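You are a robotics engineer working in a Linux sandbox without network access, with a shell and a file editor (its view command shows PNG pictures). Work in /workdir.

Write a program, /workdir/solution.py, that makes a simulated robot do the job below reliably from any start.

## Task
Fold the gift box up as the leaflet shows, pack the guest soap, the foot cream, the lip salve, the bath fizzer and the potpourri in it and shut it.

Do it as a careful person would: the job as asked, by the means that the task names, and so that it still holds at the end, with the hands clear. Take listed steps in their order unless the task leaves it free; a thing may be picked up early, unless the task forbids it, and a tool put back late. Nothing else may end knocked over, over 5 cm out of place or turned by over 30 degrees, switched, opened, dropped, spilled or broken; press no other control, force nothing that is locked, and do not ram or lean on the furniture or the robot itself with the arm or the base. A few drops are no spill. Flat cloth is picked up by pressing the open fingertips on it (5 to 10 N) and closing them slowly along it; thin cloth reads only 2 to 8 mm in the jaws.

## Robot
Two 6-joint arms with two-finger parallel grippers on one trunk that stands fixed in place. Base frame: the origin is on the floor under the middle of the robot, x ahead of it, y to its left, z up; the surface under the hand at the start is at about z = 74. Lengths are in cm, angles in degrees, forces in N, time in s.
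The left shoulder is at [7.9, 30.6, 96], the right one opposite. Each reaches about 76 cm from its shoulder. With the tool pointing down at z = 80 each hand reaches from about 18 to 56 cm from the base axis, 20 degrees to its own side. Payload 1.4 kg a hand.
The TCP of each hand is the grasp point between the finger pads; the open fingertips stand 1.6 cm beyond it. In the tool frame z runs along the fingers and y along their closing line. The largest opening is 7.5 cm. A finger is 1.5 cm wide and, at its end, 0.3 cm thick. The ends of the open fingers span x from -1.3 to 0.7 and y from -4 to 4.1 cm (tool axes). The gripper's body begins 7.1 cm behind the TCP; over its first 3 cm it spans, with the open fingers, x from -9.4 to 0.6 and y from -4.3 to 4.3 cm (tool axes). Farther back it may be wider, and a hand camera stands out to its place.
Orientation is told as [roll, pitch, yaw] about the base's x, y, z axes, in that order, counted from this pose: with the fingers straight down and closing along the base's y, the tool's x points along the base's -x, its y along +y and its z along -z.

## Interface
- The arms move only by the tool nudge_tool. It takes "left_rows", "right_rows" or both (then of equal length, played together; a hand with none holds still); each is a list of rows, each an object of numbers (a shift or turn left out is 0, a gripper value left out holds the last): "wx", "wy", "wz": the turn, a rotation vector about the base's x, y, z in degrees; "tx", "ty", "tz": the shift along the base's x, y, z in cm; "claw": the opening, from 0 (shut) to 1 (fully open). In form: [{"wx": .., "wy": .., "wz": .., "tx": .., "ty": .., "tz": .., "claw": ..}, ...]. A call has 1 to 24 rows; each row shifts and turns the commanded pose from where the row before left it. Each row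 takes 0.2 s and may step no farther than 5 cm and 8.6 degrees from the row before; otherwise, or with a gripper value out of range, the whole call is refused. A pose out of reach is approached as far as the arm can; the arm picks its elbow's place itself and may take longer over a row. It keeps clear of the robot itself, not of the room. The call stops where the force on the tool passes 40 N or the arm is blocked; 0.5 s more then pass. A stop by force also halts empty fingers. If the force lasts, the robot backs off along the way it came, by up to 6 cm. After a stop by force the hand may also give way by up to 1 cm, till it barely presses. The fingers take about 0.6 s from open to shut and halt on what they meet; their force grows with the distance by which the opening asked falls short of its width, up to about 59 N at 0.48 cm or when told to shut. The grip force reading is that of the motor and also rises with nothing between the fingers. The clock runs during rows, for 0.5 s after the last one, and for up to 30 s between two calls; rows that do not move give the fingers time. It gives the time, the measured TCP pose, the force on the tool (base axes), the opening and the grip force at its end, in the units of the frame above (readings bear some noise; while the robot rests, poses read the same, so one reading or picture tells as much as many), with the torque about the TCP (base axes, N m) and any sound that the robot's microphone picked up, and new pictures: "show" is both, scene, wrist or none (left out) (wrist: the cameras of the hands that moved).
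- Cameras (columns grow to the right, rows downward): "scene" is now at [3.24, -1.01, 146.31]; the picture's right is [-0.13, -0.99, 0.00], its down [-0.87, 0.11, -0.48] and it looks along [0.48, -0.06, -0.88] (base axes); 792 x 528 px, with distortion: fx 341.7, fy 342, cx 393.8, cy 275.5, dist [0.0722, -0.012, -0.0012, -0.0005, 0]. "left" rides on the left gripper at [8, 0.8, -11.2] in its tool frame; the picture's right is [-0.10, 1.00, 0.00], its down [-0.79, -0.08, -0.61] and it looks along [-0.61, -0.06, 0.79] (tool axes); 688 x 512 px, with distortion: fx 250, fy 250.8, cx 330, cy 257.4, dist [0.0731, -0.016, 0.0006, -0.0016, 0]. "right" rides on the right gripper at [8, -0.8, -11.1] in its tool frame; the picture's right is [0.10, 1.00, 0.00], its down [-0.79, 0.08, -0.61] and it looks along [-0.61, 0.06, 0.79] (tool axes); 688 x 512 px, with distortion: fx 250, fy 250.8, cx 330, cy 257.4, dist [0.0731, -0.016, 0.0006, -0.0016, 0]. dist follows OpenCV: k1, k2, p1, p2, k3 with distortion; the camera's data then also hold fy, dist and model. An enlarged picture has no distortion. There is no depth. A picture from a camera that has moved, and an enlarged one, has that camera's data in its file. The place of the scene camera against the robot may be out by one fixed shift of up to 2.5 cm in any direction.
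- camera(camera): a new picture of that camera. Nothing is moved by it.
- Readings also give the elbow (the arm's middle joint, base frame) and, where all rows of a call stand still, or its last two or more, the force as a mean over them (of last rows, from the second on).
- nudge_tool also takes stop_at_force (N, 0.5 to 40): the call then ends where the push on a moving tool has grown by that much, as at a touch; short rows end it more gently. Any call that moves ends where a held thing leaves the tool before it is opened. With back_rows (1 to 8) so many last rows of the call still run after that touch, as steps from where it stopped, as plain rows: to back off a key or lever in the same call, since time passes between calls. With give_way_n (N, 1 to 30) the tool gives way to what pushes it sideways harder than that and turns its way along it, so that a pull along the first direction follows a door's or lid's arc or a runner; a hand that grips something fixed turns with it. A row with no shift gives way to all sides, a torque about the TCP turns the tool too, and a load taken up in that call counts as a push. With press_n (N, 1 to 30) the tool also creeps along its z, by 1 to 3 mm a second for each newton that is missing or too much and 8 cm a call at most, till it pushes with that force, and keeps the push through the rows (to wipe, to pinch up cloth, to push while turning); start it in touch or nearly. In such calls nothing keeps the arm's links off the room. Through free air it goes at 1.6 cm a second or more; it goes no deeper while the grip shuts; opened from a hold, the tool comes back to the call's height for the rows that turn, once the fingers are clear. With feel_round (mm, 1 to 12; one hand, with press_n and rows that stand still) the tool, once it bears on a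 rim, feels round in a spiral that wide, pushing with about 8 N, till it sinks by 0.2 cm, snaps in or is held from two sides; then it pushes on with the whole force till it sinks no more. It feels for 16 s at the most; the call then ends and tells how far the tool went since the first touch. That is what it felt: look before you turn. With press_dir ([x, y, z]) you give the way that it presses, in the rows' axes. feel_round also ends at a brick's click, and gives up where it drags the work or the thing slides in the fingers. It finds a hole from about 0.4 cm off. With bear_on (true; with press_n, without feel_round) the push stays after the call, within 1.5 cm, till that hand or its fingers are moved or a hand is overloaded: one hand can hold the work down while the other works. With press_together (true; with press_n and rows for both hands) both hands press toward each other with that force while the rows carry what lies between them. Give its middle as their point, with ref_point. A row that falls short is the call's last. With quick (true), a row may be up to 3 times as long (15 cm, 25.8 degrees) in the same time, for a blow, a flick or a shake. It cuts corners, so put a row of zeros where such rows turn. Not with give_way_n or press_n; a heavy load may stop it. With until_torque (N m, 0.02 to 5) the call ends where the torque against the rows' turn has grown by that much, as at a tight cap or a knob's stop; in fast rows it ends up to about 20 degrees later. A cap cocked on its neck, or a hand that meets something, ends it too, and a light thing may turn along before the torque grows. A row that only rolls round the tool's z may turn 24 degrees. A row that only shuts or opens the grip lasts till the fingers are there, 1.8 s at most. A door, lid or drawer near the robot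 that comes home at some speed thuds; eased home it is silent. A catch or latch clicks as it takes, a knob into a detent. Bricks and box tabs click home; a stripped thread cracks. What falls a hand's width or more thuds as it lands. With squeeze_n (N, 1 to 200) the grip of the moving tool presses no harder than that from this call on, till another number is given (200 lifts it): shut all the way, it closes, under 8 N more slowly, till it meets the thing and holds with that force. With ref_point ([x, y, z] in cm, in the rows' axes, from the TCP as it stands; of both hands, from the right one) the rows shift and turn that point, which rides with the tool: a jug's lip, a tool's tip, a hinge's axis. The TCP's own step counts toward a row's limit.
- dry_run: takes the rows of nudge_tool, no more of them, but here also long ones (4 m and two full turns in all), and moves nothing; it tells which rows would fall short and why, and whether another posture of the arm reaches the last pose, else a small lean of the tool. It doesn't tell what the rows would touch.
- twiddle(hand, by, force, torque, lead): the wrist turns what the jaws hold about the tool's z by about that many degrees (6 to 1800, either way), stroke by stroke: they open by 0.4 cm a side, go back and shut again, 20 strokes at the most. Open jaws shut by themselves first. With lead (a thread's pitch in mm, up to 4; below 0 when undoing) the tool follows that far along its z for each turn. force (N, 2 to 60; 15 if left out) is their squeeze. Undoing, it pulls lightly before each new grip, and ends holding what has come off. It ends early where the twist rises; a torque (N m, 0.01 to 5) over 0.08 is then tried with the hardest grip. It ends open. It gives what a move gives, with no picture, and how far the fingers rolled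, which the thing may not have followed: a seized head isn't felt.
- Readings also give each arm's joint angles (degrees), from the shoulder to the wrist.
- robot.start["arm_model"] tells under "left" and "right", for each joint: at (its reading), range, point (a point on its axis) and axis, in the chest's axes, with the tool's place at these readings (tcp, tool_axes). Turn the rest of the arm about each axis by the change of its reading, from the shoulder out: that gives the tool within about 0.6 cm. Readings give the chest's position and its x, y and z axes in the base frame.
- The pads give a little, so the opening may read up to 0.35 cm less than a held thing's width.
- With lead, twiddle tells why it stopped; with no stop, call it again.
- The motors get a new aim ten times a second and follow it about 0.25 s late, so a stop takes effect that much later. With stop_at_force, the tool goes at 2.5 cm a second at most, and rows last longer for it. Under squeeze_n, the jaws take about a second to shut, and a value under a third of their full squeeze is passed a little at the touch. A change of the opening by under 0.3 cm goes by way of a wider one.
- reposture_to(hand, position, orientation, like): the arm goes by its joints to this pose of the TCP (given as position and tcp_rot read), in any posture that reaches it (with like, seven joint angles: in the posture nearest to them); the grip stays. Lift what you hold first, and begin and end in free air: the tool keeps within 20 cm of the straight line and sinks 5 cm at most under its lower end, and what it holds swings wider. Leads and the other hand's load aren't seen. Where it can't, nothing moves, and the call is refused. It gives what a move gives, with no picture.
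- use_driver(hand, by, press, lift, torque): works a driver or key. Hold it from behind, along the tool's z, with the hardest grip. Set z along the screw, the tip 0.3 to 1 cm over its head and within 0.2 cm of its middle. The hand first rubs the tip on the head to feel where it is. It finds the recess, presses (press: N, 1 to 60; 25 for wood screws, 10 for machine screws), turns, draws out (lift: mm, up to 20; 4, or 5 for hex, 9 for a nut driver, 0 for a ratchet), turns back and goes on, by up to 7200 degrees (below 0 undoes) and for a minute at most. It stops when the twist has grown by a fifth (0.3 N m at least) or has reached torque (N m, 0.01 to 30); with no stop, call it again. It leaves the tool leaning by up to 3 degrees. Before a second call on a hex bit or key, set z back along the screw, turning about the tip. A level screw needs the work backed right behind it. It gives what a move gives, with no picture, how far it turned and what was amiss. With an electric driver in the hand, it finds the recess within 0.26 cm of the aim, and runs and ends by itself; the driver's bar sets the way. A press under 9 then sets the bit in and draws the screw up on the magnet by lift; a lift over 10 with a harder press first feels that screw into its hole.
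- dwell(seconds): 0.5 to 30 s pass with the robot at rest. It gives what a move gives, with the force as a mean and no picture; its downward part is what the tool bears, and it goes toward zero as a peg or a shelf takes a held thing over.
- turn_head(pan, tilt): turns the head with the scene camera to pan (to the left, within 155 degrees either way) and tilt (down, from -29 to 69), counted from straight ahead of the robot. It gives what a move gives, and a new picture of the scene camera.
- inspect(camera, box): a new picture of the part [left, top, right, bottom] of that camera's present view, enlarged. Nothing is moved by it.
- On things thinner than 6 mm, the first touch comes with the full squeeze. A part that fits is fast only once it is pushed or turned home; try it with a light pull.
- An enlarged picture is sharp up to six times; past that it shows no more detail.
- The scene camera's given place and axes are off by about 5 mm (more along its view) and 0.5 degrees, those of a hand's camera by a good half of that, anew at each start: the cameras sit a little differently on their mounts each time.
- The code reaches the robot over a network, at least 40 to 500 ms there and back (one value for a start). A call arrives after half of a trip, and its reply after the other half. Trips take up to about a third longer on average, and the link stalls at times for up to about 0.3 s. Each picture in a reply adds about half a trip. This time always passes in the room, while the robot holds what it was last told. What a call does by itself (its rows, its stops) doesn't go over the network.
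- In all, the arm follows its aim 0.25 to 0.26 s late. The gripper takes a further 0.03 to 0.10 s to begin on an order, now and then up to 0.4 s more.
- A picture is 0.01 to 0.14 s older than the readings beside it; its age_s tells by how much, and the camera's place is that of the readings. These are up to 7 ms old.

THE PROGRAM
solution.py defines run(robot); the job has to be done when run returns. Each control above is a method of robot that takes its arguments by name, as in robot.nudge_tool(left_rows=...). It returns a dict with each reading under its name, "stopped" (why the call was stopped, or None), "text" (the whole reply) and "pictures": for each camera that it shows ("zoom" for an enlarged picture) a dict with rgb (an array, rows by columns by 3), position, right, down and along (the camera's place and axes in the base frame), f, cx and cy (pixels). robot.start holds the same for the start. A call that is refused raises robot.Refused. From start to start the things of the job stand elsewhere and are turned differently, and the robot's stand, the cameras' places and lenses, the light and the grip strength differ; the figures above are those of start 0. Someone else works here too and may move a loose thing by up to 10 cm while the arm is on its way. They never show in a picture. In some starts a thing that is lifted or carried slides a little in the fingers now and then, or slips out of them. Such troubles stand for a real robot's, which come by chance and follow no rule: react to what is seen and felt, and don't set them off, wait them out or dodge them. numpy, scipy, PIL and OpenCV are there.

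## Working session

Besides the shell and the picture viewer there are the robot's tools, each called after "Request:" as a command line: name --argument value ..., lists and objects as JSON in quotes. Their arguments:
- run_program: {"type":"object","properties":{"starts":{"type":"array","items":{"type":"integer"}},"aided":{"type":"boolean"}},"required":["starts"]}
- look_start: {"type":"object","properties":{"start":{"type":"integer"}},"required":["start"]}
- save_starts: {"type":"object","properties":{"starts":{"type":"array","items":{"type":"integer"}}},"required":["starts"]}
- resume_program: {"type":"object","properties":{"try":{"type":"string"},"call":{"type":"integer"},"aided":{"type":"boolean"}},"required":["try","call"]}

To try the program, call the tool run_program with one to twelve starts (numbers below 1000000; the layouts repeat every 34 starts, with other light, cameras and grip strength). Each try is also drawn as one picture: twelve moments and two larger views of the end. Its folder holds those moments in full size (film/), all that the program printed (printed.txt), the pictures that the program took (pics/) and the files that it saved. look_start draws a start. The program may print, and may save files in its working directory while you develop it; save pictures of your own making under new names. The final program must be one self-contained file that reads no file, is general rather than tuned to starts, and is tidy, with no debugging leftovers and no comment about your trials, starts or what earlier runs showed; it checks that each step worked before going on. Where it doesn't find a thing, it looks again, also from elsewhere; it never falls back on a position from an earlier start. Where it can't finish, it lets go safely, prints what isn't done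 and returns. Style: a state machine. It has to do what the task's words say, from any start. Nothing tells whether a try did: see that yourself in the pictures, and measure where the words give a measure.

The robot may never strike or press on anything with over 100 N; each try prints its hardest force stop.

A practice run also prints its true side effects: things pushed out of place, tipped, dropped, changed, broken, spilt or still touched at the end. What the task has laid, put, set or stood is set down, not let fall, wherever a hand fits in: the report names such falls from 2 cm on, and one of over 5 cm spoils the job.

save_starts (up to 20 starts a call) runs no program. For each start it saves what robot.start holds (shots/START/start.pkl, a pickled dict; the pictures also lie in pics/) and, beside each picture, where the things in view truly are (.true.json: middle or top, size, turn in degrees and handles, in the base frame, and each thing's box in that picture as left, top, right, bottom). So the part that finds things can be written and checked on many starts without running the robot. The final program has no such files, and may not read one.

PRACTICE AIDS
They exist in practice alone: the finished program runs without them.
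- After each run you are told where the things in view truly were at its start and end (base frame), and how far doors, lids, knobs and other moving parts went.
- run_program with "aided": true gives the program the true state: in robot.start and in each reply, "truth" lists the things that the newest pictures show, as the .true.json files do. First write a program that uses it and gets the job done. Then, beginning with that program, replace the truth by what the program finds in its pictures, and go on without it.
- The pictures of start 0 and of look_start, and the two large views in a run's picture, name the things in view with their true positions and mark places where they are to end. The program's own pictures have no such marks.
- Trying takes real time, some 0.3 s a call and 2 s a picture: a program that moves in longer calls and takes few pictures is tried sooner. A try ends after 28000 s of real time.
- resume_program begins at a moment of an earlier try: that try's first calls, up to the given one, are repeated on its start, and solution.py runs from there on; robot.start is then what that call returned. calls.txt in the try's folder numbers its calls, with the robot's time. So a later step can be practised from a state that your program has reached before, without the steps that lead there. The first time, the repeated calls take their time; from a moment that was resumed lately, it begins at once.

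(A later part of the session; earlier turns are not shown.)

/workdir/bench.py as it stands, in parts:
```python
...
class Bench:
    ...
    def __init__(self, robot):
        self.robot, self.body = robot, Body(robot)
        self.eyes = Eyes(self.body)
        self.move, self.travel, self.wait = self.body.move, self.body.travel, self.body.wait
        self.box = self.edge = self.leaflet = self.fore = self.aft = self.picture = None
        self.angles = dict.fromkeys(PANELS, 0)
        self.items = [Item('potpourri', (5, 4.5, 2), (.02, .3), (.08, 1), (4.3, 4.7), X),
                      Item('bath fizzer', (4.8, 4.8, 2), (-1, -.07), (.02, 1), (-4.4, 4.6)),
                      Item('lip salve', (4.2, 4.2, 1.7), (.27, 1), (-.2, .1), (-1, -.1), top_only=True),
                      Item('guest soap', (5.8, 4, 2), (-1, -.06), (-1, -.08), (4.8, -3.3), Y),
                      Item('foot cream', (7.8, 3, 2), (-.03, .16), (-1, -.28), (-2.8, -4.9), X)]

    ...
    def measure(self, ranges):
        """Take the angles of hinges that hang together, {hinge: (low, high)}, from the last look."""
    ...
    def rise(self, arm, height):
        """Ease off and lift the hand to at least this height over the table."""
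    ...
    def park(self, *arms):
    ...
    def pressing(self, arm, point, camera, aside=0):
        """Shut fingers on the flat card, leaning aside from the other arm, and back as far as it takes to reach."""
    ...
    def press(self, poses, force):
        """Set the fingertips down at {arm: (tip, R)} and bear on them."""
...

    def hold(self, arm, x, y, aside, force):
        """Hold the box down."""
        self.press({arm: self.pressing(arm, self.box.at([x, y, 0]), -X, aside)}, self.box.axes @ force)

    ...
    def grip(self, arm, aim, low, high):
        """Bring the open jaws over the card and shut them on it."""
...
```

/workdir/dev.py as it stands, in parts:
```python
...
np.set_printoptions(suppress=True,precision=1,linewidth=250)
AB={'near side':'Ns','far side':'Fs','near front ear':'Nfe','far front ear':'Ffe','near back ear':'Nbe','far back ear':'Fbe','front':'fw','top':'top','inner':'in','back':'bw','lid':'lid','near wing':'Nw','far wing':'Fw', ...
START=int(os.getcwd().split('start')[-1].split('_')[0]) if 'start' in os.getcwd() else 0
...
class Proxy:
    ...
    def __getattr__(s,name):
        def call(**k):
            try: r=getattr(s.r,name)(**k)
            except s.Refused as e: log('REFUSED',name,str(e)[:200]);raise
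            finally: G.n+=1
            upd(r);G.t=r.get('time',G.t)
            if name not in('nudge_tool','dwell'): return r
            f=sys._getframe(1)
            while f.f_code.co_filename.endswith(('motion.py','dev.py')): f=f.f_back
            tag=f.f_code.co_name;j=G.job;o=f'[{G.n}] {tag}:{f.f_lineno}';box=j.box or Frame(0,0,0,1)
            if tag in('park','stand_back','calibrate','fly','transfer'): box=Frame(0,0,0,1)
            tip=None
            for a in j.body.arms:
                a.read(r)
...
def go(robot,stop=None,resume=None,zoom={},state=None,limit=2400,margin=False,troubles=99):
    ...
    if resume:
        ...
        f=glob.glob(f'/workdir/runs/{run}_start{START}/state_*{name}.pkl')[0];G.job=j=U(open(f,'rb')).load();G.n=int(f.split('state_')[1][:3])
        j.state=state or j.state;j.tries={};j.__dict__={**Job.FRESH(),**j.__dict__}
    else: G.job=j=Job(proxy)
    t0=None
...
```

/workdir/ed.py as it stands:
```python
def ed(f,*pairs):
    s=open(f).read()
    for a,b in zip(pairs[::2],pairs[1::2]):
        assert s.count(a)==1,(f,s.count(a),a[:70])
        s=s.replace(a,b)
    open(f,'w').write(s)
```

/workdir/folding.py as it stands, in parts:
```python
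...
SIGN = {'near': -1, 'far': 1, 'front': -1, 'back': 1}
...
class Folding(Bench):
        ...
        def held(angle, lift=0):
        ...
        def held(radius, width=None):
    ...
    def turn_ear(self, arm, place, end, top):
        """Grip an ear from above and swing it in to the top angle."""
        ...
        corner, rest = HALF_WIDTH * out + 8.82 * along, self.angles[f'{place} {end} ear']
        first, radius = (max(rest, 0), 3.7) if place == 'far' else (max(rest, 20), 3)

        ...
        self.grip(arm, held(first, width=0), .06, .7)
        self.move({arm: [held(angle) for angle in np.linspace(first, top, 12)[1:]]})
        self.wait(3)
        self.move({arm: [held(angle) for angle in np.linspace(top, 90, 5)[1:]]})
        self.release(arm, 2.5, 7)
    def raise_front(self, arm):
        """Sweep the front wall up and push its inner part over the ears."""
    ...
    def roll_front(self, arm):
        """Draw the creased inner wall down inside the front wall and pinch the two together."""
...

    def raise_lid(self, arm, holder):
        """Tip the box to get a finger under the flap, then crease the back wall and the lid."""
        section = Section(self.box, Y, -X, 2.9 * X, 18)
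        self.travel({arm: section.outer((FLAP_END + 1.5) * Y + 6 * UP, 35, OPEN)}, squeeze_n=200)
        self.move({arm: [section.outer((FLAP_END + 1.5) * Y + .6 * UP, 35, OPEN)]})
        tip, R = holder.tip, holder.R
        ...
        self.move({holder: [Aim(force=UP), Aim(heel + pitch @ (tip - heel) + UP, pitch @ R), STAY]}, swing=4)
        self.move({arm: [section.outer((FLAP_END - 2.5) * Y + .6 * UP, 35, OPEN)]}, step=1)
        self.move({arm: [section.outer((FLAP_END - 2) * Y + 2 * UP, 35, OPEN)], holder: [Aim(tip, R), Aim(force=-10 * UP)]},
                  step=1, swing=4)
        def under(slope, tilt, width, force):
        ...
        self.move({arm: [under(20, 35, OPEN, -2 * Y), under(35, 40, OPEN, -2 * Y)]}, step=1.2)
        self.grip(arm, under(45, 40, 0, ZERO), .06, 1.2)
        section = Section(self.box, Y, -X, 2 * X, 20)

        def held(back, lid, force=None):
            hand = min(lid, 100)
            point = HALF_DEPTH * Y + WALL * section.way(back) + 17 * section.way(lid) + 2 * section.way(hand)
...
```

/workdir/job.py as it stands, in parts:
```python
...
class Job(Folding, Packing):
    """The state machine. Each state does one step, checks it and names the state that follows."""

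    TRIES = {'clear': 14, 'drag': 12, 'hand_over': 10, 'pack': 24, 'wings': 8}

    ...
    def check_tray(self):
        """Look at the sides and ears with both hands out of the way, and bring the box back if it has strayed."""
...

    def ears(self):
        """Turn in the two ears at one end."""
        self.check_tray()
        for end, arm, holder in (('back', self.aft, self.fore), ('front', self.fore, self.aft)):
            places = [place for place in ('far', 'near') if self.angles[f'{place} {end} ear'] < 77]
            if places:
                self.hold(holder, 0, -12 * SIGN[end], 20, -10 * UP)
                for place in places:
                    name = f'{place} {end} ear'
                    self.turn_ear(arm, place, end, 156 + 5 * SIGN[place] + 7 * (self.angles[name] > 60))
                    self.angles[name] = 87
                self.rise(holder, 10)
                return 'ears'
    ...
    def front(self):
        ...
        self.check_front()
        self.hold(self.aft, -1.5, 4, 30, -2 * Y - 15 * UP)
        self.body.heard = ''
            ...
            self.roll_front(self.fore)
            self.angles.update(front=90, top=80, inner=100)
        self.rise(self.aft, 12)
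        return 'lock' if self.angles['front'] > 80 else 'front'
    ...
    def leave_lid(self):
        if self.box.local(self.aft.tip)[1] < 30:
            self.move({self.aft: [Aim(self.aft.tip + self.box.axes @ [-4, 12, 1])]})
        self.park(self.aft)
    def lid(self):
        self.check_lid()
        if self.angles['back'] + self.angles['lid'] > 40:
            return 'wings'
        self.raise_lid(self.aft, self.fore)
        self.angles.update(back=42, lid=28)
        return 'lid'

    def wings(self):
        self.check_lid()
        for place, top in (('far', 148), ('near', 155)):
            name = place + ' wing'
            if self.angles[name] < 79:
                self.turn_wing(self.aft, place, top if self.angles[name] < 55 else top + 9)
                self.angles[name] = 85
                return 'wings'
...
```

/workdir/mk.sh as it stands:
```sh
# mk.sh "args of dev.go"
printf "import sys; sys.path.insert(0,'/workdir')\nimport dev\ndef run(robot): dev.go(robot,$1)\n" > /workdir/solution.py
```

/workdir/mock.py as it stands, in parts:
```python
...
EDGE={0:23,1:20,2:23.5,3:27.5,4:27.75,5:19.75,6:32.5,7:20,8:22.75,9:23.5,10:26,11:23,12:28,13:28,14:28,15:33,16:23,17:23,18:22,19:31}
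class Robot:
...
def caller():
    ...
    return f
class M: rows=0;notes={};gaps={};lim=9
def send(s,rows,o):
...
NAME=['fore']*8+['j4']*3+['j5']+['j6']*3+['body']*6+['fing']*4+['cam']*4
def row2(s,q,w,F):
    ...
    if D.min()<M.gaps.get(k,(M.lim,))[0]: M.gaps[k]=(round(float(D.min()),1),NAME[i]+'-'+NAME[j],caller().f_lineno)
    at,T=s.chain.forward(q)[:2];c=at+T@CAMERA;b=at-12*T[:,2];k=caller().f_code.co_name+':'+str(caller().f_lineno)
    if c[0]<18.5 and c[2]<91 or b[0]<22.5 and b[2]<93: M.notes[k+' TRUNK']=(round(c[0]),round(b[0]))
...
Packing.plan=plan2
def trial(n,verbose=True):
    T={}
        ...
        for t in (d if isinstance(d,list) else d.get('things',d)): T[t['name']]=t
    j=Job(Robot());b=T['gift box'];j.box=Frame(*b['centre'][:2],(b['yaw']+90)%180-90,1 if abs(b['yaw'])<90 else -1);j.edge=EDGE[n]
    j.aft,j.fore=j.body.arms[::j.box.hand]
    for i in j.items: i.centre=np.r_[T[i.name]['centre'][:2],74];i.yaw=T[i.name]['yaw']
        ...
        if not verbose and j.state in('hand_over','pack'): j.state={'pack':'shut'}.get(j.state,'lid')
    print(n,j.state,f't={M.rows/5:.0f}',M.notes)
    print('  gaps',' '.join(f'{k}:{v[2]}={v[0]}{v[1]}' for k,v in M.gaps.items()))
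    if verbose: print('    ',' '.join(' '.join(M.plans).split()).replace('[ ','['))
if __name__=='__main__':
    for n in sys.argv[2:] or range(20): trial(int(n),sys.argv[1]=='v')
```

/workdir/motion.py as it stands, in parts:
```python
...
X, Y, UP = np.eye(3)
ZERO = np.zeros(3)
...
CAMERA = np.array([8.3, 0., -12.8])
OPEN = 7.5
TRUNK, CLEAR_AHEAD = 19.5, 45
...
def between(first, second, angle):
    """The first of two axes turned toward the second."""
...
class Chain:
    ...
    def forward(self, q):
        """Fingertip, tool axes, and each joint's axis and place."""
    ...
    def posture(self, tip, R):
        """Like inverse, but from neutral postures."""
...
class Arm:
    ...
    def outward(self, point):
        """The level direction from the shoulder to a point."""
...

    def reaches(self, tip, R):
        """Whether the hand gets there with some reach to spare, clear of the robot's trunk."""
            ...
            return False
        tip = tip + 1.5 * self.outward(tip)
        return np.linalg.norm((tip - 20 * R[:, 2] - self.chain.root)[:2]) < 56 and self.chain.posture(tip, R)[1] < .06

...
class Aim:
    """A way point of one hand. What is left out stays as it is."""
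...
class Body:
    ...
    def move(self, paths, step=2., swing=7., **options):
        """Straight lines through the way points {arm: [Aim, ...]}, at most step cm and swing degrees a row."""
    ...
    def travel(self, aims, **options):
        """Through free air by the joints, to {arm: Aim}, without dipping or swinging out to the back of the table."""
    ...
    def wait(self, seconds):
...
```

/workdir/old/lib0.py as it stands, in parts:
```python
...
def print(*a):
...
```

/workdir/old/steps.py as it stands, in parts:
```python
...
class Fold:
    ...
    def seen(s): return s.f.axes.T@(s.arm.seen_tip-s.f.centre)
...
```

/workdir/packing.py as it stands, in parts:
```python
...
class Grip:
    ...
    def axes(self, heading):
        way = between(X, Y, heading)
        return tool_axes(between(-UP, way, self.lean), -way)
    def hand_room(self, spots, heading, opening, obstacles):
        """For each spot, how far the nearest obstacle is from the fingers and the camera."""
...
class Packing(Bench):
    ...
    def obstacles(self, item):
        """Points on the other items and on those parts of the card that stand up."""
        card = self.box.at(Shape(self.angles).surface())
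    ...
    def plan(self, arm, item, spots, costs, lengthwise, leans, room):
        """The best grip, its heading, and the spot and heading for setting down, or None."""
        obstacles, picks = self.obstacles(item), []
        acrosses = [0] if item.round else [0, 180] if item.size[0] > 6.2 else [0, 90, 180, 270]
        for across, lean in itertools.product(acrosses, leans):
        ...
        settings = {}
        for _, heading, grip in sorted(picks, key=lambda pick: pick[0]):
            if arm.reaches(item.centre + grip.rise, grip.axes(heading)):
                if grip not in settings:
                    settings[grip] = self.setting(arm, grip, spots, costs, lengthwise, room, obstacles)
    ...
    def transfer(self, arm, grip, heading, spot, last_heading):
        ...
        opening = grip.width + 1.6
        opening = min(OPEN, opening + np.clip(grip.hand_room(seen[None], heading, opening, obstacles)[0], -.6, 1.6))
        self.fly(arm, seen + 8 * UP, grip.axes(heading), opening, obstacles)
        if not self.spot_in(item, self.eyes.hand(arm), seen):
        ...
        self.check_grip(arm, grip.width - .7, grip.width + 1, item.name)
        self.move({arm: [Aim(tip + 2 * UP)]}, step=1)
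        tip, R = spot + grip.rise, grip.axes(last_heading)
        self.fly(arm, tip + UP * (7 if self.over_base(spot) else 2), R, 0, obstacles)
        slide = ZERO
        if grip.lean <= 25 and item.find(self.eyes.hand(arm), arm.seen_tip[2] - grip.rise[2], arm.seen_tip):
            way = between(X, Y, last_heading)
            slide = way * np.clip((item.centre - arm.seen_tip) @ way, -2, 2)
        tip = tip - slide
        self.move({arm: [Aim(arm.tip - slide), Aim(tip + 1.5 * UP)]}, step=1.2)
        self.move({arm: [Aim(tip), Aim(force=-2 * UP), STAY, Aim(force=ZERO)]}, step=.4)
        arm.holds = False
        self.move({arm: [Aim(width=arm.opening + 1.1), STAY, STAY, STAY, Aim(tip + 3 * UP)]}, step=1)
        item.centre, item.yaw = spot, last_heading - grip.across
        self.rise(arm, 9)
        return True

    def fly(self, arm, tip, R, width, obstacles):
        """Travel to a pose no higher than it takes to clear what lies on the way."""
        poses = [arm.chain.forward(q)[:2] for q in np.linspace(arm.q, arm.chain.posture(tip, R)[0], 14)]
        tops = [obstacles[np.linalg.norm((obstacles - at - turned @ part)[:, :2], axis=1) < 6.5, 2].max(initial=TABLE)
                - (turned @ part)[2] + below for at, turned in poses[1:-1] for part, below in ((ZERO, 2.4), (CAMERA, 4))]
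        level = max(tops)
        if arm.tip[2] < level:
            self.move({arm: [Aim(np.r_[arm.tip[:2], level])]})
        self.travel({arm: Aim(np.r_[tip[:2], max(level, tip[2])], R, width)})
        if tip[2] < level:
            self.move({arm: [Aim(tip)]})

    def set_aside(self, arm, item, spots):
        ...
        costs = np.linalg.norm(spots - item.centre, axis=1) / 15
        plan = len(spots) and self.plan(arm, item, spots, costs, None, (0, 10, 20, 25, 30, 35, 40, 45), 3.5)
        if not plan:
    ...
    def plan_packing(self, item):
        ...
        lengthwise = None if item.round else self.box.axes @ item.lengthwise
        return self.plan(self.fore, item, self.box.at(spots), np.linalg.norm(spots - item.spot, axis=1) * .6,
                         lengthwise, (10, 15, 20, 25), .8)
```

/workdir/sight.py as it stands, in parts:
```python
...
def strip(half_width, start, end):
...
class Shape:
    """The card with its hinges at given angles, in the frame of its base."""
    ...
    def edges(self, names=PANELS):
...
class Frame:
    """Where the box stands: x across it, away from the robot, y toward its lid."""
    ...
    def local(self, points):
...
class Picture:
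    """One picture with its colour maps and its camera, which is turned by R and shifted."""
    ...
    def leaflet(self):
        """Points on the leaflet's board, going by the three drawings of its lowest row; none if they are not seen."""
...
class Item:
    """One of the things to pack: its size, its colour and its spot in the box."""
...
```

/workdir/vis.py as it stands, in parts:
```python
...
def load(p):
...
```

```bash
cd /workdir && python3 - <<'E'
from ed import ed
ed('motion.py','''    def reaches(self, tip, R):''','''    def reaches(self, tip, R, spare=1.5):''',
'''        tip = tip + 1.5 * self.outward(tip)
''','''        tip = tip + spare * self.outward(tip)
''')
ed('packing.py','''        """Points on the other items and on those parts of the card that stand up."""''','''        """Points on the other items and on those parts of the card that stand up."""''',
'''        obstacles, picks = self.obstacles(item), []
''','''        obstacles, picks = np.vstack([self.obstacles(item), self.leaflet]), []
''','''        for _, heading, grip in sorted(picks, key=lambda pick: pick[0]):
            if arm.reaches(item.centre + grip.rise, grip.axes(heading)):
''','''        for spare, (_, heading, grip) in itertools.product((1.5, 0), sorted(picks, key=lambda pick: pick[0])):
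            if arm.reaches(item.centre + grip.rise, grip.axes(heading), spare):
''','''        opening = min(OPEN, opening + np.clip(grip.hand_room(seen[None], heading, opening, obstacles)[0], -.6, 1.6))
''','''        room = grip.hand_room(seen[None], heading, opening, np.vstack([obstacles, self.leaflet]))[0]
        opening = min(OPEN, opening + np.clip(room, -.6, 1.6))
''','''        """Travel to a pose no higher than it takes to clear what lies on the way."""
        poses = [arm.chain.forward(q)[:2] for q in np.linspace(arm.q, arm.chain.posture(tip, R)[0], 14)]
        tops = [obstacles[np.linalg.norm((obstacles - at - turned @ part)[:, :2], axis=1) < 6.5, 2].max(initial=TABLE)
                - (turned @ part)[2] + below for at, turned in poses[1:-1] for part, below in ((ZERO, 2.4), (CAMERA, 4))]
        level = max(tops)
        if arm.tip[2] < level:
            self.move({arm: [Aim(np.r_[arm.tip[:2], level])]})
        self.travel({arm: Aim(np.r_[tip[:2], max(level, tip[2])], R, width)})
        if tip[2] < level:
            self.move({arm: [Aim(tip)]})
''','''        """Travel to a pose in front of the leaflet, and no higher than it takes to clear what lies on the way."""
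        def drawn_in(point):
            way = arm.outward(point)
            return point - way * max(0, point[0] - CLEAR_AHEAD) / way[0]

        def raised(point):
            return np.r_[point[:2], max(level, point[2])]

        poses = [arm.chain.forward(q)[:2] for q in np.linspace(arm.q, arm.chain.posture(tip, R)[0], 14)[1:-1]]
        poses += [(drawn_in(at), turned) for at, turned in poses]
        level = max(obstacles[np.linalg.norm((obstacles - at - turned @ part)[:, :2], axis=1) < 6.5, 2].max(initial=TABLE)
                    - (turned @ part)[2] + below for at, turned in poses for part, below in ((ZERO, 2.8), (CAMERA, 4)))
        if np.linalg.norm(raised(drawn_in(arm.tip)) - arm.tip) > .1:
            self.move({arm: [Aim(raised(arm.tip)), Aim(raised(drawn_in(arm.tip)))]}, step=2.5)
        self.travel({arm: Aim(raised(drawn_in(tip)), R, width)})
        if np.linalg.norm(arm.tip - tip) > .1:
            self.move({arm: [Aim(raised(tip)), Aim(tip)]}, step=2.5)
''','(0, 10, 20, 25, 30, 35, 40, 45), 3.5','(0, 10, 20, 25, 30, 35, 40, 44, 48), 3.5')
ed('folding.py','''(max(rest, 0), 3.7) if place == 'far' else (max(rest, 20), 3)''','''(max(rest, 0), 4.3) if place == 'far' else (max(rest, 20), 3.3)''',
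'''np.linspace(first, top, 12)[1:]]})
        self.wait(3)
        self.move({arm: [held(angle) for angle in np.linspace(top, 90, 5)[1:]]})''','''np.linspace(first, top, 12)[1:]]})
        self.wait(5)
        self.move({arm: [held(angle) for angle in np.linspace(top, 92, 5)[1:]]})''',
'''    def raise_lid(self, arm, holder):
        """Tip the box to get a finger under the flap, then crease the back wall and the lid."""''','''    def scoop_flap(self, arm, holder):
        """Tip the box to get a finger under the flat flap, and take it in the jaws."""''',
'(FLAP_END + 1.5) * Y + .6 * UP','(FLAP_END + 1.5) * Y + 1.3 * UP','(FLAP_END - 2.5) * Y + .6 * UP','(FLAP_END - 2.5) * Y + 1.3 * UP','(FLAP_END - 2) * Y + 2 * UP','(FLAP_END - 2) * Y + 2.2 * UP',
'''        self.grip(arm, under(45, 40, 0, ZERO), .06, 1.2)
''','''        self.grip(arm, under(45, 40, 0, ZERO), .06, 1.2)

    def crease_lid(self, arm):
        """Swing the back wall up by the flap, then push along the lid so that it bends at its own crease."""
''')
ed('job.py','''        if self.angles['back'] + self.angles['lid'] > 40:
            return 'wings'
        self.raise_lid(self.aft, self.fore)
''','''        if self.angles['back'] + self.angles['lid'] > 40:
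            return 'wings'
        for place in ('far', 'near'):
            name = place + ' back ear'
            self.measure({name: (60, 110)})
            if self.angles[name] < 88.5 - self.tries['lid'] / 2:
                self.turn_ear(self.aft, place, 'back', 158 + 3 * self.tries['lid'])
                self.angles[name] = 90
                self.rise(self.aft, 12)
                return 'lid'
        self.scoop_flap(self.aft, self.fore)
        self.crease_lid(self.aft)
''','''        if self.box.local(self.aft.tip)[1] < 30:
''','''        if self.angles['back'] > 15 and self.box.local(self.aft.tip)[1] < 30:
''',"'wings': 8}","'lid': 9, 'wings': 8}",
"""            self.angles.update(front=90, top=80, inner=100)
""","""            self.angles.update({'front': 90, 'top': 80, 'inner': 100, 'near side': 89, 'far side': 89,
                                'near front ear': 90, 'far front ear': 90})
""")
ed('mock.py','''j.edge=EDGE[n]
''','''j.edge=EDGE[n];j.leaflet=LEAF(n)
''','''def trial(''','''def LEAF(n):
    d=pickle.load(open(f'/workdir/runs/047_start{n}/out.pkl','rb'))['scene'] if n<10 else pickle.load(open(f'/workdir/shots/{n}/start.pkl','rb'))
    return Picture(d['pictures']['scene'],np.eye(3),np.array([0,0,-2.1])).leaflet()
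def trial(''','''    at,T=s.chain.forward(q)[:2];c=''','''    if len(M.job.leaflet):
        D=cdist(A[:,:3],M.job.leaflet).min(1)-A[:,3];k='LEAF'+k
        if D.min()<M.gaps.get(k,(5,))[0]: M.gaps[k]=(round(float(D.min()),1),NAME[D.argmin()],caller().f_lineno)
    at,T=s.chain.forward(q)[:2];c=''','lim=9','lim=6')
ed('dev.py','''j.__dict__={**Job.FRESH(),**j.__dict__}''','''j.__dict__={**Job.FRESH(),**j.__dict__}
        if not hasattr(j,'leaflet'): j.leaflet=Picture(pickle.load(open(f'/workdir/runs/047_start{START}/out.pkl','rb'))['scene']['pictures']['scene'],*j.eyes.correction).leaflet()''')
E
nproc; for g in "0 1 2" "3 5 6" "7 8 9" "14 15 16"; do timeout 550 python3 mock.py v $g > /tmp/m_${g// /_}.txt 2>&1 & done; wait; cat /tmp/m_*.txt | cut -c1-700; rm /tmp/m_*
```

```text
2
0 done t=892 {'turn_wing:229 deg': 18, 'turn_wing:231 deg': 9, 'turn_wing:233 deg': 4, 'leave_lid:279 deg': 11, 'grip:107 deg': 11, 'turn_flap:247 deg': 4, 'release:120 TRUNK': (18, 25)}
  gaps near_s.catchr:54=5.5body-cam far_si.catchl:54=5.7fore-j5 square.push_overr:101=5.4body-body square.push_overl:104=4.6body-body square.riser:56=4.3body-body front.raise_frontr:139=5.6body-body lid.turn_earl:120=-2.8j5-j5 lid.crease_lidl:209=4.4cam-fore flap.turn_flapl:247=3.4j5-j5
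     ourri[28 11]a270l0h287>[30 48]h30 izzer[49 37]a0l0h14>[50 48]h30 ourri[30 48]a270l10h30>[31 -14]h285 cpu3 izzer[50 48]a0l20h15>[42 -13]h270 cpu2 ourri[31 -14]a0l10h15>[4.3 4.7]h0 izzer[42 -13]a0l15h90>[-4.4 4.6]h15 salve[58 -39]a0l10h354>[-1. -0.1]h45 soap[37 -39]a0l10h356>[4.8 -3.3]h90 cream[55 -49]a180l15h38>[-2.8 -4.9]h0
1 done t=877 {'turn_wing:229 deg': 18, 'turn_wing:231 deg': 9, 'turn_wing:233 deg': 4, 'leave_lid:279 deg': 11, 'grip:107 deg': 11, 'turn_flap:247 deg': 4, 'release:120 TRUNK': (18, 25)}
  gaps LEAFnear_s.pressl:73=1.6body near_s.catchr:54=5.8body-cam LEAFnear_s.risel:56=1.6body far_si.catchl:54=5.7fore-j5 square.push_overr:101=5.4body-body square.push_overl:104=4.6body-body square.riser:56=4.3body-body LEAFears.turn_earl:118=4.9fing front.raise_frontr:139=5.6body-body lid.turn_earl:120=-2.8j5-j5 lid.crease_lidl:209=4.4cam-fore flap.turn_flapl:247=3.4j5-j5
     soap[28 -29]a0l0h35>[30 -36]h345 cream[46 -27]a0l0h309>[50 -36]h330 ourri[59 37]a270l20h11>[38 -14]h270 izzer[41 46]a0l10h26>[31 -13]h270 ourri[38 -14]a0l10h0>[4.3 4.7]h0 izzer[31 -13]a0l20h75>[-4.4 4.6]h90 salve[44 -42]a0l10h338>[-1. -0.1]h45 soap[30 -36]a0l10h333>[4.8 -3.3]h90 cream[50 -36]a0l10h330>[-2.8 -4.9]h0
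2 done t=890 {'turn_wing:229 deg': 18, 'turn_wing:231 deg': 9, 'turn_wing:233 deg': 4, 'leave_lid:279 deg': 11, 'grip:107 deg': 11, 'turn_flap:247 deg': 4, 'release:120 TRUNK': (18, 25)}
  gaps near_s.catchr:54=5.8body-cam far_si.catchl:54=5.7fore-j5 square.push_overr:101=5.4body-body square.push_overl:104=4.6body-body square.riser:56=4.3body-body front.raise_frontr:139=5.6body-body lid.turn_earl:120=-2.8j5-j5 lid.crease_lidl:209=4.4cam-fore flap.turn_flapl:247=3.4j5-j5
     ourri[55 34]a0l0h298>[50 48]h30 izzer[38 39]a0l0h12>[38 48]h30 ourri[50 48]a0l10h30>[32 -14]h285 cpu3 izzer[38 48]a0l20h30>[42 -13]h270 ourri[32 -14]a90l10h15>[2.8 4.2]h90 izzer[42 -13]a0l15h90>[-4.4 4.6]h15 salve[58 -28]a0l10h359>[-1. -0.6]h45 soap[56 -38]a180l10h46>[4.8 -3.3]h90 cream[35 -32]a0l10h356>[-2.8 -4.9]h0
14 done t=897 {'turn_wing:229 deg': 19, 'turn_wing:231 deg': 10, 'turn_wing:233 deg': 4, 'leave_lid:279 deg': 10, 'grip:107 deg': 11, 'turn_flap:247 deg': 4, 'release:120 TRUNK': (18, 26)}
  gaps near_s.catchr:54=5.8body-cam far_si.catchl:54=5.7fore-j5 square.push_overr:101=5.4body-body square.push_overl:104=4.6body-body square.riser:56=4.3body-body front.raise_frontr:139=5.6body-body lid.turn_earl:120=-2.7j5-j5 lid.crease_lidl:209=4.4cam-fore flap.turn_flapl:247=3.4j5-j5
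     izzer[46 41]a0l0h15>[46 48]h30 ourri[66 39]a180l30h354>[42 -18]h345 izzer[46 48]a0l10h30>[34 -13]h255 cpu2 ourri[42 -18]a180l10h345>[4.3 4.7]h0 izzer[34 -13]a0l15h90>[-4.4 4.6]h15 salve[68 -7]NONE salve[68 -7]a0l44h24>[50 -18]h0 salve[50 -18]a0l10h15>[-1. -0.1]h45 soap[65 -44]a270l25h351>[4.8 -3.3]h0 cream[50 -44]a180l10h293>[-2.8 -4.9]h0
15 pack t=1287 {'roll_side:73 deg': 6, 'turn_wing:229 deg': 23, 'grip:107 deg': 16, 'turn_wing:231 deg': 12, 'turn_wing:233 deg': 7, 'leave_lid:279 deg': 9, 'turn_flap:247 deg': 4}
  gaps near_s.catchr:54=5.2body-cam far_si.catchl:54=5.7fore-j5 square.push_overr:104=5.4body-body square.push_overl:101=4.5body-body square.riser:56=4.3body-body front.raise_frontr:139=5.6body-body lid.turn_earl:120=-2.2j5-j5 lid.crease_lidl:209=4.5cam-fore flap.turn_flapl:247=3.8j5-j5 LEAFpack.transferr:124=4.2fing
     ourri[52 41]a270l0h337>[50 48]h30 izzer[44 41]a0l0h18>[40 48]h15 soap[40 -30]a0l0h19>[52 -36]h330 ourri[50 48]a270l20h30>[38 -14]h270 cpu3 izzer[40 48]a0l25h30>[46 -13]h315 cpu3 ourri[38 -14]a0l10h0>[2.8 3.2]h0 izzer[46 -13]a0l15h90>[-4.4 4.6]h15 salve[67 -33]NONE salve[67 -33]a0l30h2>[48 -26]h0 salve[48 -26]a0l10h0>[-1.5 -1.1]h45 soap[52 -36]a0l10h330>[4.8 -3.3]h90 cream[44 -41]NONE cream[44 -41]a180l0h337>[41 -42]h0 cream[41 -42]NONE cream[41 -42]a180l0h0>[38 -40]h0 cream[38 -40]NONE cream[38 -40]a180l0h0>[40 -38]h0 cream[40 -38]NONE cream[40 -38]a180l0h0>[38 -34]h0 cream[38 -34]NONE cream[38 -34]a180l0h0>[40 -32]h0 cream[40 -32]NONE cream[40 -32]a180l0h0>[38 -28]h0 cream[38 -28]NONE 
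16 done t=869 {'turn_wing:229 deg': 18, 'turn_wing:231 deg': 9, 'turn_wing:233 deg': 4, 'leave_lid:279 deg': 11, 'grip:107 deg': 11, 'turn_flap:247 deg': 4, 'release:120 TRUNK': (18, 25)}
  gaps near_s.catchr:54=5.9body-cam far_si.catchl:54=5.7fore-j5 square.push_overr:101=5.4body-body square.push_overl:104=4.6body-body square.riser:56=4.3body-body front.raise_frontr:139=5.6body-body lid.turn_earl:120=-2.8j5-j5 lid.crease_lidl:209=4.4cam-fore flap.turn_flapl:247=3.4j5-j5
     izzer[42 44]a0l0h18>[42 48]h30 ourri[62 38]a270l25h351>[36 -18]h330 izzer[42 48]a0l10h30>[31 -13]h315 ourri[36 -18]a270l10h330>[2.8 4.2]h90 izzer[31 -13]a0l20h75>[-4.4 4.6]h90 salve[61 -30]a0l20h353>[-1. -0.6]h45 soap[62 -19]a0l25h14>[4.8 -3.3]h90 cream[61 -44]a0l25h307>[-2.8 -4.9]h0
3 done t=916 {'turn_wing:229 deg': 18, 'turn_wing:231 deg': 9, 'turn_wing:233 deg': 4, 'leave_lid:279 deg': 11, 'grip:107 deg': 11, 'turn_flap:247 deg': 4, 'release:120 TRUNK': (18, 25)}
  gaps near_s.catchr:54=5.6body-cam far_si.catchl:54=5.7fore-j5 square.push_overr:101=5.4body-body square.push_overl:104=4.6body-body square.riser:56=4.3body-body front.raise_frontr:139=5.6body-body lid.turn_earl:120=-2.8j5-j5 lid.crease_lidl:209=4.4cam-fore flap.turn_flapl:247=3.4j5-j5 LEAFpack.flyr:156=2.9body LEAFpack.transferr:124=2.3body
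     ourri[53 29]a270l0h0>[49 48]h30 izzer[41 26]a0l0h356>[38 48]h15 ourri[49 48]a270l10h30>[36 -13]h270 cpu2 izzer[38 48]a0l25h30>[32 -22]h300 cpu5 ourri[36 -13]a90l15h90>[2.8 4.7]h90 izzer[32 -22]a0l10h15>[-4.4 4.6]h0 salve[74 -30]NONE salve[74 -30]a0l48h9>[50 -30]h0 salve[50 -30]a0l10h0>[-1. -0.1]h45 soap[36 -46]a0l10h325>[4.8 -3.3]h90 cream[49 -48]a180l10h264>[-2.8 -4.9]h0
5 done t=905 {'turn_wing:229 deg': 18, 'turn_wing:231 deg': 9, 'turn_wing:233 deg': 4, 'leave_lid:279 deg': 11, 'grip:107 deg': 11, 'turn_flap:247 deg': 4, 'release:120 TRUNK': (18, 25)}
  gaps LEAFclear.transferl:124=4.6body LEAFclear.flyr:156=2.8body LEAFclear.transferr:124=2.5body LEAFnear_s.pressl:73=4.1body near_s.catchr:54=5.7body-cam LEAFnear_s.risel:56=4.1body far_si.catchl:54=5.7fore-j5 square.push_overr:101=5.4body-body square.push_overl:104=4.6body-body square.riser:56=4.3body-body front.raise_frontr:139=5.6body-body lid.turn_earl:120=-2.8j5-j5 lid.crease_lidl:209=4.4cam-fore flap.turn_flapl:247=3.4j5-j5
     ourri[45 44]a90l0h4>[45 48]h30 izzer[54 31]a0l10h1>[54 48]h30 cpu3 salve[50 -26]a0l0h347>[42 -36]h330 ourri[45 48]a90l10h30>[36 -13]h270 cpu3 izzer[54 48]a0l25h15>[31 -22]h315 cpu4 ourri[36 -13]a270l15h90>[2.8 4.7]h90 izzer[31 -22]a0l10h15>[-4.4 4.6]h0 salve[42 -36]a0l10h345>[-1. -0.1]h45 soap[34 -32]a90l10h352>[4.3 -3.3]h0 cream[51 -44]a0l10h305>[-2.8 -4.9]h0
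6 done t=947 {'roll_side:73 deg': 5, 'turn_wing:229 deg': 23, 'turn_wing:231 deg': 12, 'turn_wing:233 deg': 6, 'leave_lid:279 deg': 9, 'grip:107 deg': 16, 'turn_flap:247 deg': 4}
  gaps near_s.catchr:54=5.2body-cam far_si.catchl:54=5.7fore-j5 square.push_overr:104=5.4body-body square.push_overl:101=4.5body-body square.riser:56=4.3body-body front.raise_frontr:139=5.6body-body lid.turn_earl:120=-2.2j5-j5 lid.crease_lidl:209=4.4cam-fore flap.turn_flapl:247=3.7j5-j5
     ourri[41 42]a0l0h59>[40 48]h30 izzer[56 44]a0l10h10>[54 48]h30 cream[37 -19]a180l0h97>[50 -36]h330 ourri[40 48]a0l20h30>[40 -14]h270 cpu3 izzer[54 48]a0l30h15>[48 -13]h300 cpu3 ourri[40 -14]a90l10h0>[2.8 3.7]h90 izzer[48 -13]a0l15h90>[-4.4 4.6]h15 salve[43 -41]a0l10h344>[-1.5 -0.6]h30 soap[69 -25]NONE soap[69 -25]a90l40h339>[50 -26]h0 soap[50 -26]a90l10h0>[4.3 -3.3]h0 cream[50 -36]a180l10h330>[-2.8 -4.9]h0
7 done t=912 {'turn_wing:229 deg': 18, 'turn_wing:231 deg': 9, 'turn_wing:233 deg': 4, 'leave_lid:279 deg': 11, 'grip:107 deg': 11, 'turn_flap:247 deg': 4, 'release:120 TRUNK': (18, 25)}
  gaps near_s.catchl:54=5.6body-cam far_si.catchr:54=5.7fore-j5 square.push_overl:101=5.4body-body square.push_overr:104=4.6body-body square.risel:56=4.3body-body front.raise_frontl:139=5.6body-body lid.turn_earr:120=-2.8j5-j5 lid.crease_lidr:209=4.4cam-fore flap.turn_flapr:247=3.4j5-j5
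     soap[29 -30]a270l0h356>[30 -48]h330 cream[38 -40]a0l0h28>[40 -50]h345 salve[61 -30]a0l20h6>[38 14]h90 soap[30 -48]a270l10h330>[31 14]h15 cream[40 -50]a0l25h345>[44 13]h75 ourri[52 36]a180l10h1>[4.3 4.7]h0 izzer[38 38]a0l10h21>[-4.4 4.6]h0 salve[38 14]a0l10h345>[-1. -0.1]h315 soap[31 14]a180l10h285>[4.8 -3.3]h270 cream[44 13]a0l10h75>[-2.8 -4.9]h0
8 done t=915 {'turn_wing:229 deg': 18, 'turn_wing:231 deg': 9, 'turn_wing:233 deg': 4, 'leave_lid:279 deg': 11, 'grip:107 deg': 11, 'turn_flap:247 deg': 4, 'release:120 TRUNK': (18, 25)}
  gaps near_s.catchr:54=5.7body-cam far_si.catchl:54=5.7fore-j5 square.push_overr:101=5.4body-body square.push_overl:104=4.6body-body square.riser:56=4.3body-body front.raise_frontr:139=5.6body-body lid.turn_earl:120=-2.8j5-j5 lid.crease_lidl:209=4.4cam-fore flap.turn_flapl:247=3.4j5-j5 LEAFpack.flyr:156=3.8body LEAFpack.transferr:124=2.8body
     ourri[38 30]a180l0h35>[38 48]h30 izzer[54 27]a0l0h359>[50 48]h30 ourri[38 48]a180l10h30>[32 -14]h285 cpu3 izzer[50 48]a0l20h15>[42 -13]h270 ourri[32 -14]a270l10h15>[2.8 4.2]h90 izzer[42 -13]a0l15h90>[-4.4 4.6]h15 salve[67 -35]NONE salve[67 -35]a0l40h38>[50 -32]h0 salve[50 -32]a0l10h0>[-1. -0.6]h45 soap[32 -47]a90l10h318>[4.3 -3.3]h0 cream[48 -42]a0l10h318>[-2.8 -4.9]h0
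9 done t=904 {'turn_wing:229 deg': 18, 'turn_wing:231 deg': 9, 'turn_wing:233 deg': 4, 'leave_lid:279 deg': 11, 'grip:107 deg': 11, 'turn_flap:247 deg': 4, 'release:120 TRUNK': (18, 25)}
  gaps near_s.catchr:54=5.7body-cam far_si.catchl:54=5.7fore-j5 square.push_overr:101=5.4body-body square.push_overl:104=4.6body-body square.riser:56=4.3body-body front.raise_frontr:139=5.6body-body lid.turn_earl:120=-2.8j5-j5 lid.crease_lidl:209=4.4cam-fore flap.turn_flapl:247=3.4j5-j5
     ourri[57 29]a90l10h348>[54 48]h30 izzer[33 36]a0l0h17>[33 48]h30 cream[29 -30]a0l0h272>[30 -44]h330 ourri[54 48]a90l10h30>[36 -13]h270 izzer[33 48]a0l25h30>[31 -22]h315 cpu4 ourri[36 -13]a270l15h90>[2.8 4.7]h90 izzer[31 -22]a0l10h15>[-4.4 4.6]h0 salve[37 -38]a0l10h344>[-1. -0.1]h45 soap[50 -32]a270l10h1>[4.3 -3.3]h0 cream[30 -44]a0l10h330>[-2.8 -4.9]h0
```

```bash
cd /workdir && for r in 056_start1 056_start2 056_start4 056_start7 057_start1; do echo $r $(grep -oE "^\[[0-9]+\] [a-zA-Z_]+|[NF]be=[0-9]+" runs/$r/log.txt | grep -B1 "be=" | grep -v "^--" | tr -d '[]' | tr '\n' ' ' | cut -c1-520); done
```

```text
056_start1 195 turn_ear Fbe=116 197 turn_ear Fbe=140 200 turn_ear Fbe=84 202 release Fbe=81 208 grip Nbe=26 210 turn_ear Nbe=154 213 turn_ear Nbe=94 215 release Nbe=89 271 raise_front Fbe=79 301 release Fbe=73 326 release Fbe=70 351 release Fbe=68 353 rise Nbe=88 Fbe=68
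056_start2 209 grip Fbe=0 211 turn_ear Fbe=117 213 turn_ear Fbe=145 216 turn_ear Fbe=86 218 release Fbe=84 224 grip Nbe=26 226 turn_ear Nbe=154 229 turn_ear Nbe=98 231 release Nbe=89 276 press Fbe=92 283 catch Fbe=104 285 raise_front Fbe=108 296 rise Fbe=84 302 press Fbe=87 322 rise Fbe=84 328 press Fbe=89 333 roll_front Fbe=94 343 release Fbe=83 353 press Fbe=86 368 release Fbe=82 378 press Fbe=86 393 release Fbe=82 395 rise Nbe=88 Fbe=82
056_start4 195 grip Fbe=1 197 turn_ear Fbe=118 199 turn_ear Fbe=148 202 turn_ear Fbe=88 204 release Fbe=86 210 grip Nbe=25 212 turn_ear Nbe=152 215 turn_ear Nbe=93 217 release Nbe=88 262 press Fbe=87 282 rise Fbe=86 295 pinch_front Fbe=87 303 release Fbe=85 324 release Fbe=77 337 rise Nbe=87 Fbe=77
056_start7 189 grip Fbe=0 191 turn_ear Fbe=117 193 turn_ear Fbe=148 196 turn_ear Fbe=88 198 release Fbe=85 204 grip Nbe=26 206 turn_ear Nbe=153 209 turn_ear Nbe=94 211 release Nbe=88 265 raise_front Fbe=87 276 rise Fbe=85 322 release Fbe=83 332 press Fbe=85 347 release Fbe=83 349 rise Nbe=87 Fbe=83
057_start1 256 park Nbe=88 258 press Fbe=81 260 press Fbe=76 286 press Fbe=74 368 park Fbe=80 431 release Nbe=88 Fbe=80
```

```bash
cd /workdir && python3 - <<'E'
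from ed import ed
ed('bench.py','''    def hold(self, arm, x, y, aside, force):
        """Hold the box down."""
        self.press({arm: self.pressing(arm, self.box.at([x, y, 0]), -X, aside)}, self.box.axes @ force)''','''    def hold(self, arm, x, y, aside, force, camera=-X):
        """Hold the box down."""
        self.press({arm: self.pressing(arm, self.box.at([x, y, 0]), self.box.axes @ camera, aside)}, self.box.axes @ force)''',
'''                      Item('lip salve', (4.2, 4.2, 1.7), (.27, 1), (-.2, .1), (-1, -.1), top_only=True),
''','','''(-2.8, -4.9), X)]''','''(-2.8, -4.9), X),
                      Item('lip salve', (4.2, 4.2, 1.7), (.27, 1), (-.2, .1), (-1, -.1), top_only=True)]''')
ed('job.py','self.hold(self.aft, -1.5, 4, 30, -2 * Y - 15 * UP)','self.hold(self.aft, .5, 4.5, 37, -2 * Y - 15 * UP, Y)',
'''        for place in ('far', 'near'):
            name = place + ' back ear'
            self.measure({name: (60, 110)})
            if self.angles[name] < 88.5 - self.tries['lid'] / 2:
                self.turn_ear(self.aft, place, 'back', 158 + 3 * self.tries['lid'])
                self.angles[name] = 90
                self.rise(self.aft, 12)
                return 'lid'
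''','',"'lid': 9, 'wings': 8}","'ears': 8, 'wings': 8}",
'''    def ears(self):
        """Turn in the two ears at one end."""
        self.check_tray()
        for end, arm, holder in (('back', self.aft, self.fore), ('front', self.fore, self.aft)):
            places = [place for place in ('far', 'near') if self.angles[f'{place} {end} ear'] < 77]
            if places:
                self.hold(holder, 0, -12 * SIGN[end], 20, -10 * UP)
                for place in places:
                    name = f'{place} {end} ear'
                    self.turn_ear(arm, place, end, 156 + 5 * SIGN[place] + 7 * (self.angles[name] > 60))
''','''    def ears(self):
        """Turn in the two ears at one end. The back wall cannot rise past an ear that stands out over its crease."""
        self.check_tray()
        leeway = self.tries['ears'] / 2
        for end, arm, holder, least in (('back', self.aft, self.fore, 88), ('front', self.fore, self.aft, 81)):
            places = [place for place in ('far', 'near') if self.angles[f'{place} {end} ear'] < least - leeway]
            if places:
                self.hold(holder, 0, -12 * SIGN[end], 20, -14 * UP)
                for place in places:
                    name = f'{place} {end} ear'
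                    self.turn_ear(arm, place, end, 158 + 5 * SIGN[place] + 7 * (self.angles[name] > 60))
''')
ed('packing.py','''        return self.plan(self.fore, item, self.box.at(spots), np.linalg.norm(spots - item.spot, axis=1) * .6,
                         lengthwise, (10, 15, 20, 25), .8)
''','''        off = np.linalg.norm(spots - item.spot, axis=1)
        plans = (self.plan(self.fore, item, self.box.at(spots[off < reach]), .6 * off[off < reach], lengthwise, (10, 15, 20, 25), .8)
                 for reach in (.8, 1.6, 15))
        return next(filter(None, plans), None)
''')
ed('mock.py','''    print(n,j.state,f't={M.rows/5:.0f}',M.notes)
    print('  gaps',' '.join(f'{k}:{v[2]}={v[0]}{v[1]}' for k,v in M.gaps.items()))
''','''    new=lambda k,v:(k,v) not in SEEN and not SEEN.add((k,v))
    print(n,j.state,f't={M.rows/5:.0f}',{k:v for k,v in M.notes.items() if new(k,0)},' '.join(f'{k}:{v[2]}={v[0]}{v[1]}' for k,v in M.gaps.items() if new(k,v[0]//1.5)))
''','class M:','SEEN=set()\nclass M:',"if verbose: print('    '","if verbose=='v' or j.state!='done': print('    '","sys.argv[1]=='v')","sys.argv[1].strip('q'))")
E
for g in "0 1 3 6 7" "14 15 10 19 12"; do timeout 550 python3 mock.py s $g > /tmp/m_${g// /_}.txt 2>&1 & done; wait; cat /tmp/m_*.txt | cut -c1-600; rm /tmp/m_*
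```

```text
0 done t=845 {'turn_wing:229 deg': 18, 'turn_wing:231 deg': 9, 'turn_wing:233 deg': 4, 'leave_lid:280 deg': 11, 'grip:107 deg': 11, 'turn_flap:247 deg': 4, 'release:120 TRUNK': (18, 25)} near_s.catchr:54=5.6body-cam far_si.catchl:54=5.7fore-j5 square.push_overr:101=5.4body-body square.push_overl:104=4.6body-body square.riser:56=4.3body-body front.raise_frontr:139=2.3body-body lid.crease_lidl:209=4.4cam-fore flap.turn_flapl:247=3.4j5-j5
1 done t=830 {} LEAFnear_s.pressl:73=1.6body LEAFnear_s.risel:56=1.6body LEAFears.turn_earl:118=4.9fing
3 done t=869 {} LEAFpack.flyr:156=2.9body LEAFpack.transferr:124=2.3body
6 done t=898 {'roll_side:73 deg': 5} 
7 done t=868 {} near_s.catchl:54=5.6body-cam far_si.catchr:54=5.7fore-j5 square.risel:56=4.3body-body front.raise_frontl:139=2.3body-body lid.crease_lidr:209=4.4cam-fore flap.turn_flapr:247=3.4j5-j5
14 done t=849 {'turn_wing:229 deg': 19, 'turn_wing:231 deg': 10, 'turn_wing:233 deg': 4, 'leave_lid:280 deg': 10, 'grip:107 deg': 11, 'turn_flap:247 deg': 4, 'release:120 TRUNK': (18, 26)} near_s.catchr:54=5.7body-cam far_si.catchl:54=5.7fore-j5 square.push_overr:101=5.4body-body square.push_overl:104=4.6body-body square.riser:56=4.3body-body front.raise_frontr:139=2.3body-body lid.crease_lidl:209=4.4cam-fore flap.turn_flapl:247=3.4j5-j5
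15 done t=894 {'roll_side:73 deg': 6} lid.crease_lidl:209=4.5cam-fore LEAFpack.transferr:124=4.2fing LEAFpack.flyr:156=4.8fing
10 done t=868 {} 
19 done t=848 {} 
12 done t=842 {} 
```

```bash
cd /workdir && cat > t.py <<'E'
from mock import *
j=Job(Robot());j.box=Frame(37,1,0,1);j.aft,j.fore=j.body.arms;j.leaflet=[];M.job=j;M.lim=12
for k in j.angles:
    if k.endswith(('side','ear')): j.angles[k]=88
j.angles['far back ear']=j.angles['near back ear']=93
ears=j.box.at(Shape(j.angles).edges(['far back ear','near back ear']))
for x,y,aside,cam in((-1.5,4,30,-X),(-3,4,30,-X),(-1.5,3,28,-X),(-1.5,2.5,32,-X),(.5,4.5,37,Y),(.5,5,42,Y),(0,4.5,36,Y-X),(-1,4.5,36,Y-X),(-1,4,34,.5*Y-X),(0,4.5,40,Y-.5*X)):
    j.park();M.gaps={};j.hold(j.aft,x,y,aside,ZERO,cam);a=j.aft
    p=(ears-a.tip)@a.R;h=-p[:,2]
    room=np.maximum.reduce([-h,p[:,0]-.95,(-1-.93*h-p[:,0])*.74,abs(p[:,1])-np.where(h>8.5,4.3,.3+.025*h**2)])
    j.raise_front(j.fore);j.roll_front(j.fore)
    print(x,y,aside,cam,'ear room',room.min().round(1),p[room.argmin()],'cam z',round((a.R@CAMERA)[2],1),min(M.gaps.values()))
E
python3 t.py; grep -h GAP runs/05[67]*/log.txt | grep front | cut -c1-150 | head
```

```text
-1.5 4 30 [-1. -0. -0.] ear room -0.1 [-6.3  1.2 -6.1] cam z 10.2 (5.6, 'body-body', 139)
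-3 4 30 [-1. -0. -0.] ear room -0.0 [ 0.5  1.3 -6.4] cam z 10.2 (5.6, 'body-body', 139)
-1.5 3 28 [-1. -0. -0.] ear room 0.7 [-7.2  2.2 -6.8] cam z 10.4 (4.5, 'body-body', 139)
-1.5 2.5 32 [-1. -0. -0.] ear room 0.5 [-7.2  2.1 -7.2] cam z 10.0 (4.8, 'body-body', 139)
0.5 4.5 37 [0. 1. 0.] ear room 1.9 [ 1.1  2.8 -4.9] cam z 4.5 (2.3, 'body-body', 139)
0.5 5 42 [0. 1. 0.] ear room 1.9 [ 2.5  2.4 -2.5] cam z 3.2 (3.8, 'body-body', 139)
0 4.5 36 [-1.  1.  0.] ear room 1.7 [ 2.6 -0.9 -5.4] cam z 6.3 (2.9, 'body-body', 139)
-1 4.5 36 [-1.  1.  0.] ear room 0.9 [ 1.8 -0.3 -5.3] cam z 6.3 (3.1, 'body-body', 139)
-1 4 34 [-1.   0.5  0. ] ear room 1.1 [ 2.   0.7 -5.7] cam z 7.9 (3.6, 'body-body', 139)
0 4.5 40 [-0.5  1.   0. ] ear room 1.0 [ 2.  -1.9 -5.3] cam z 4.3 (2.7, 'body-body', 139)
```

```bash
cd /workdir && python3 - <<'E'
from ed import ed
ed('bench.py','force, camera=-X):','force):','self.box.axes @ camera, aside)','-X, aside)')
ed('job.py','self.hold(self.aft, .5, 4.5, 37, -2 * Y - 15 * UP, Y)','self.hold(self.aft, -1.5, 2.4, 30, -2 * Y - 15 * UP)')
ed('packing.py','''        self.move({arm: [Aim(tip + 2 * UP)]}, step=1)
        tip, R = spot + grip.rise, grip.axes(last_heading)
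''','''        try:
            self.move({arm: [Aim(tip + 2 * UP)]}, step=1)
            self.set_down(arm, grip, spot, last_heading, obstacles)
        except Trouble:
            if arm.holds and arm.opening > grip.width - .7:
                self.set_down(arm, grip, seen, heading, obstacles)
            raise
        return True

    def set_down(self, arm, grip, spot, heading, obstacles):
        """Bring the held item to the spot, making up for where it sits in the jaws, and let go once it stands."""
        item, tip, R = grip.item, spot + grip.rise, grip.axes(heading)
''','way = between(X, Y, last_heading)','way = between(X, Y, heading)','''spot, last_heading - grip.across
        self.rise(arm, 9)
        return True
''','''spot, heading - grip.across
        self.rise(arm, 9)
''')
E
python3 mock.py s 0 | cut -c1-500; sh mk.sh "limit=1700,margin=True,troubles=3"
```

```text
0 done t=842 {'turn_wing:229 deg': 18, 'turn_wing:231 deg': 9, 'turn_wing:233 deg': 4, 'leave_lid:280 deg': 11, 'grip:107 deg': 11, 'turn_flap:247 deg': 4, 'release:120 TRUNK': (18, 25)} near_s.catchr:54=5.5body-cam far_si.catchl:54=5.7fore-j5 square.push_overr:101=5.4body-body square.push_overl:104=4.6body-body square.riser:56=4.3body-body front.raise_frontr:139=4.3body-body lid.crease_lidl:209=4.4cam-fore flap.turn_flapl:247=3.4j5-j5
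```

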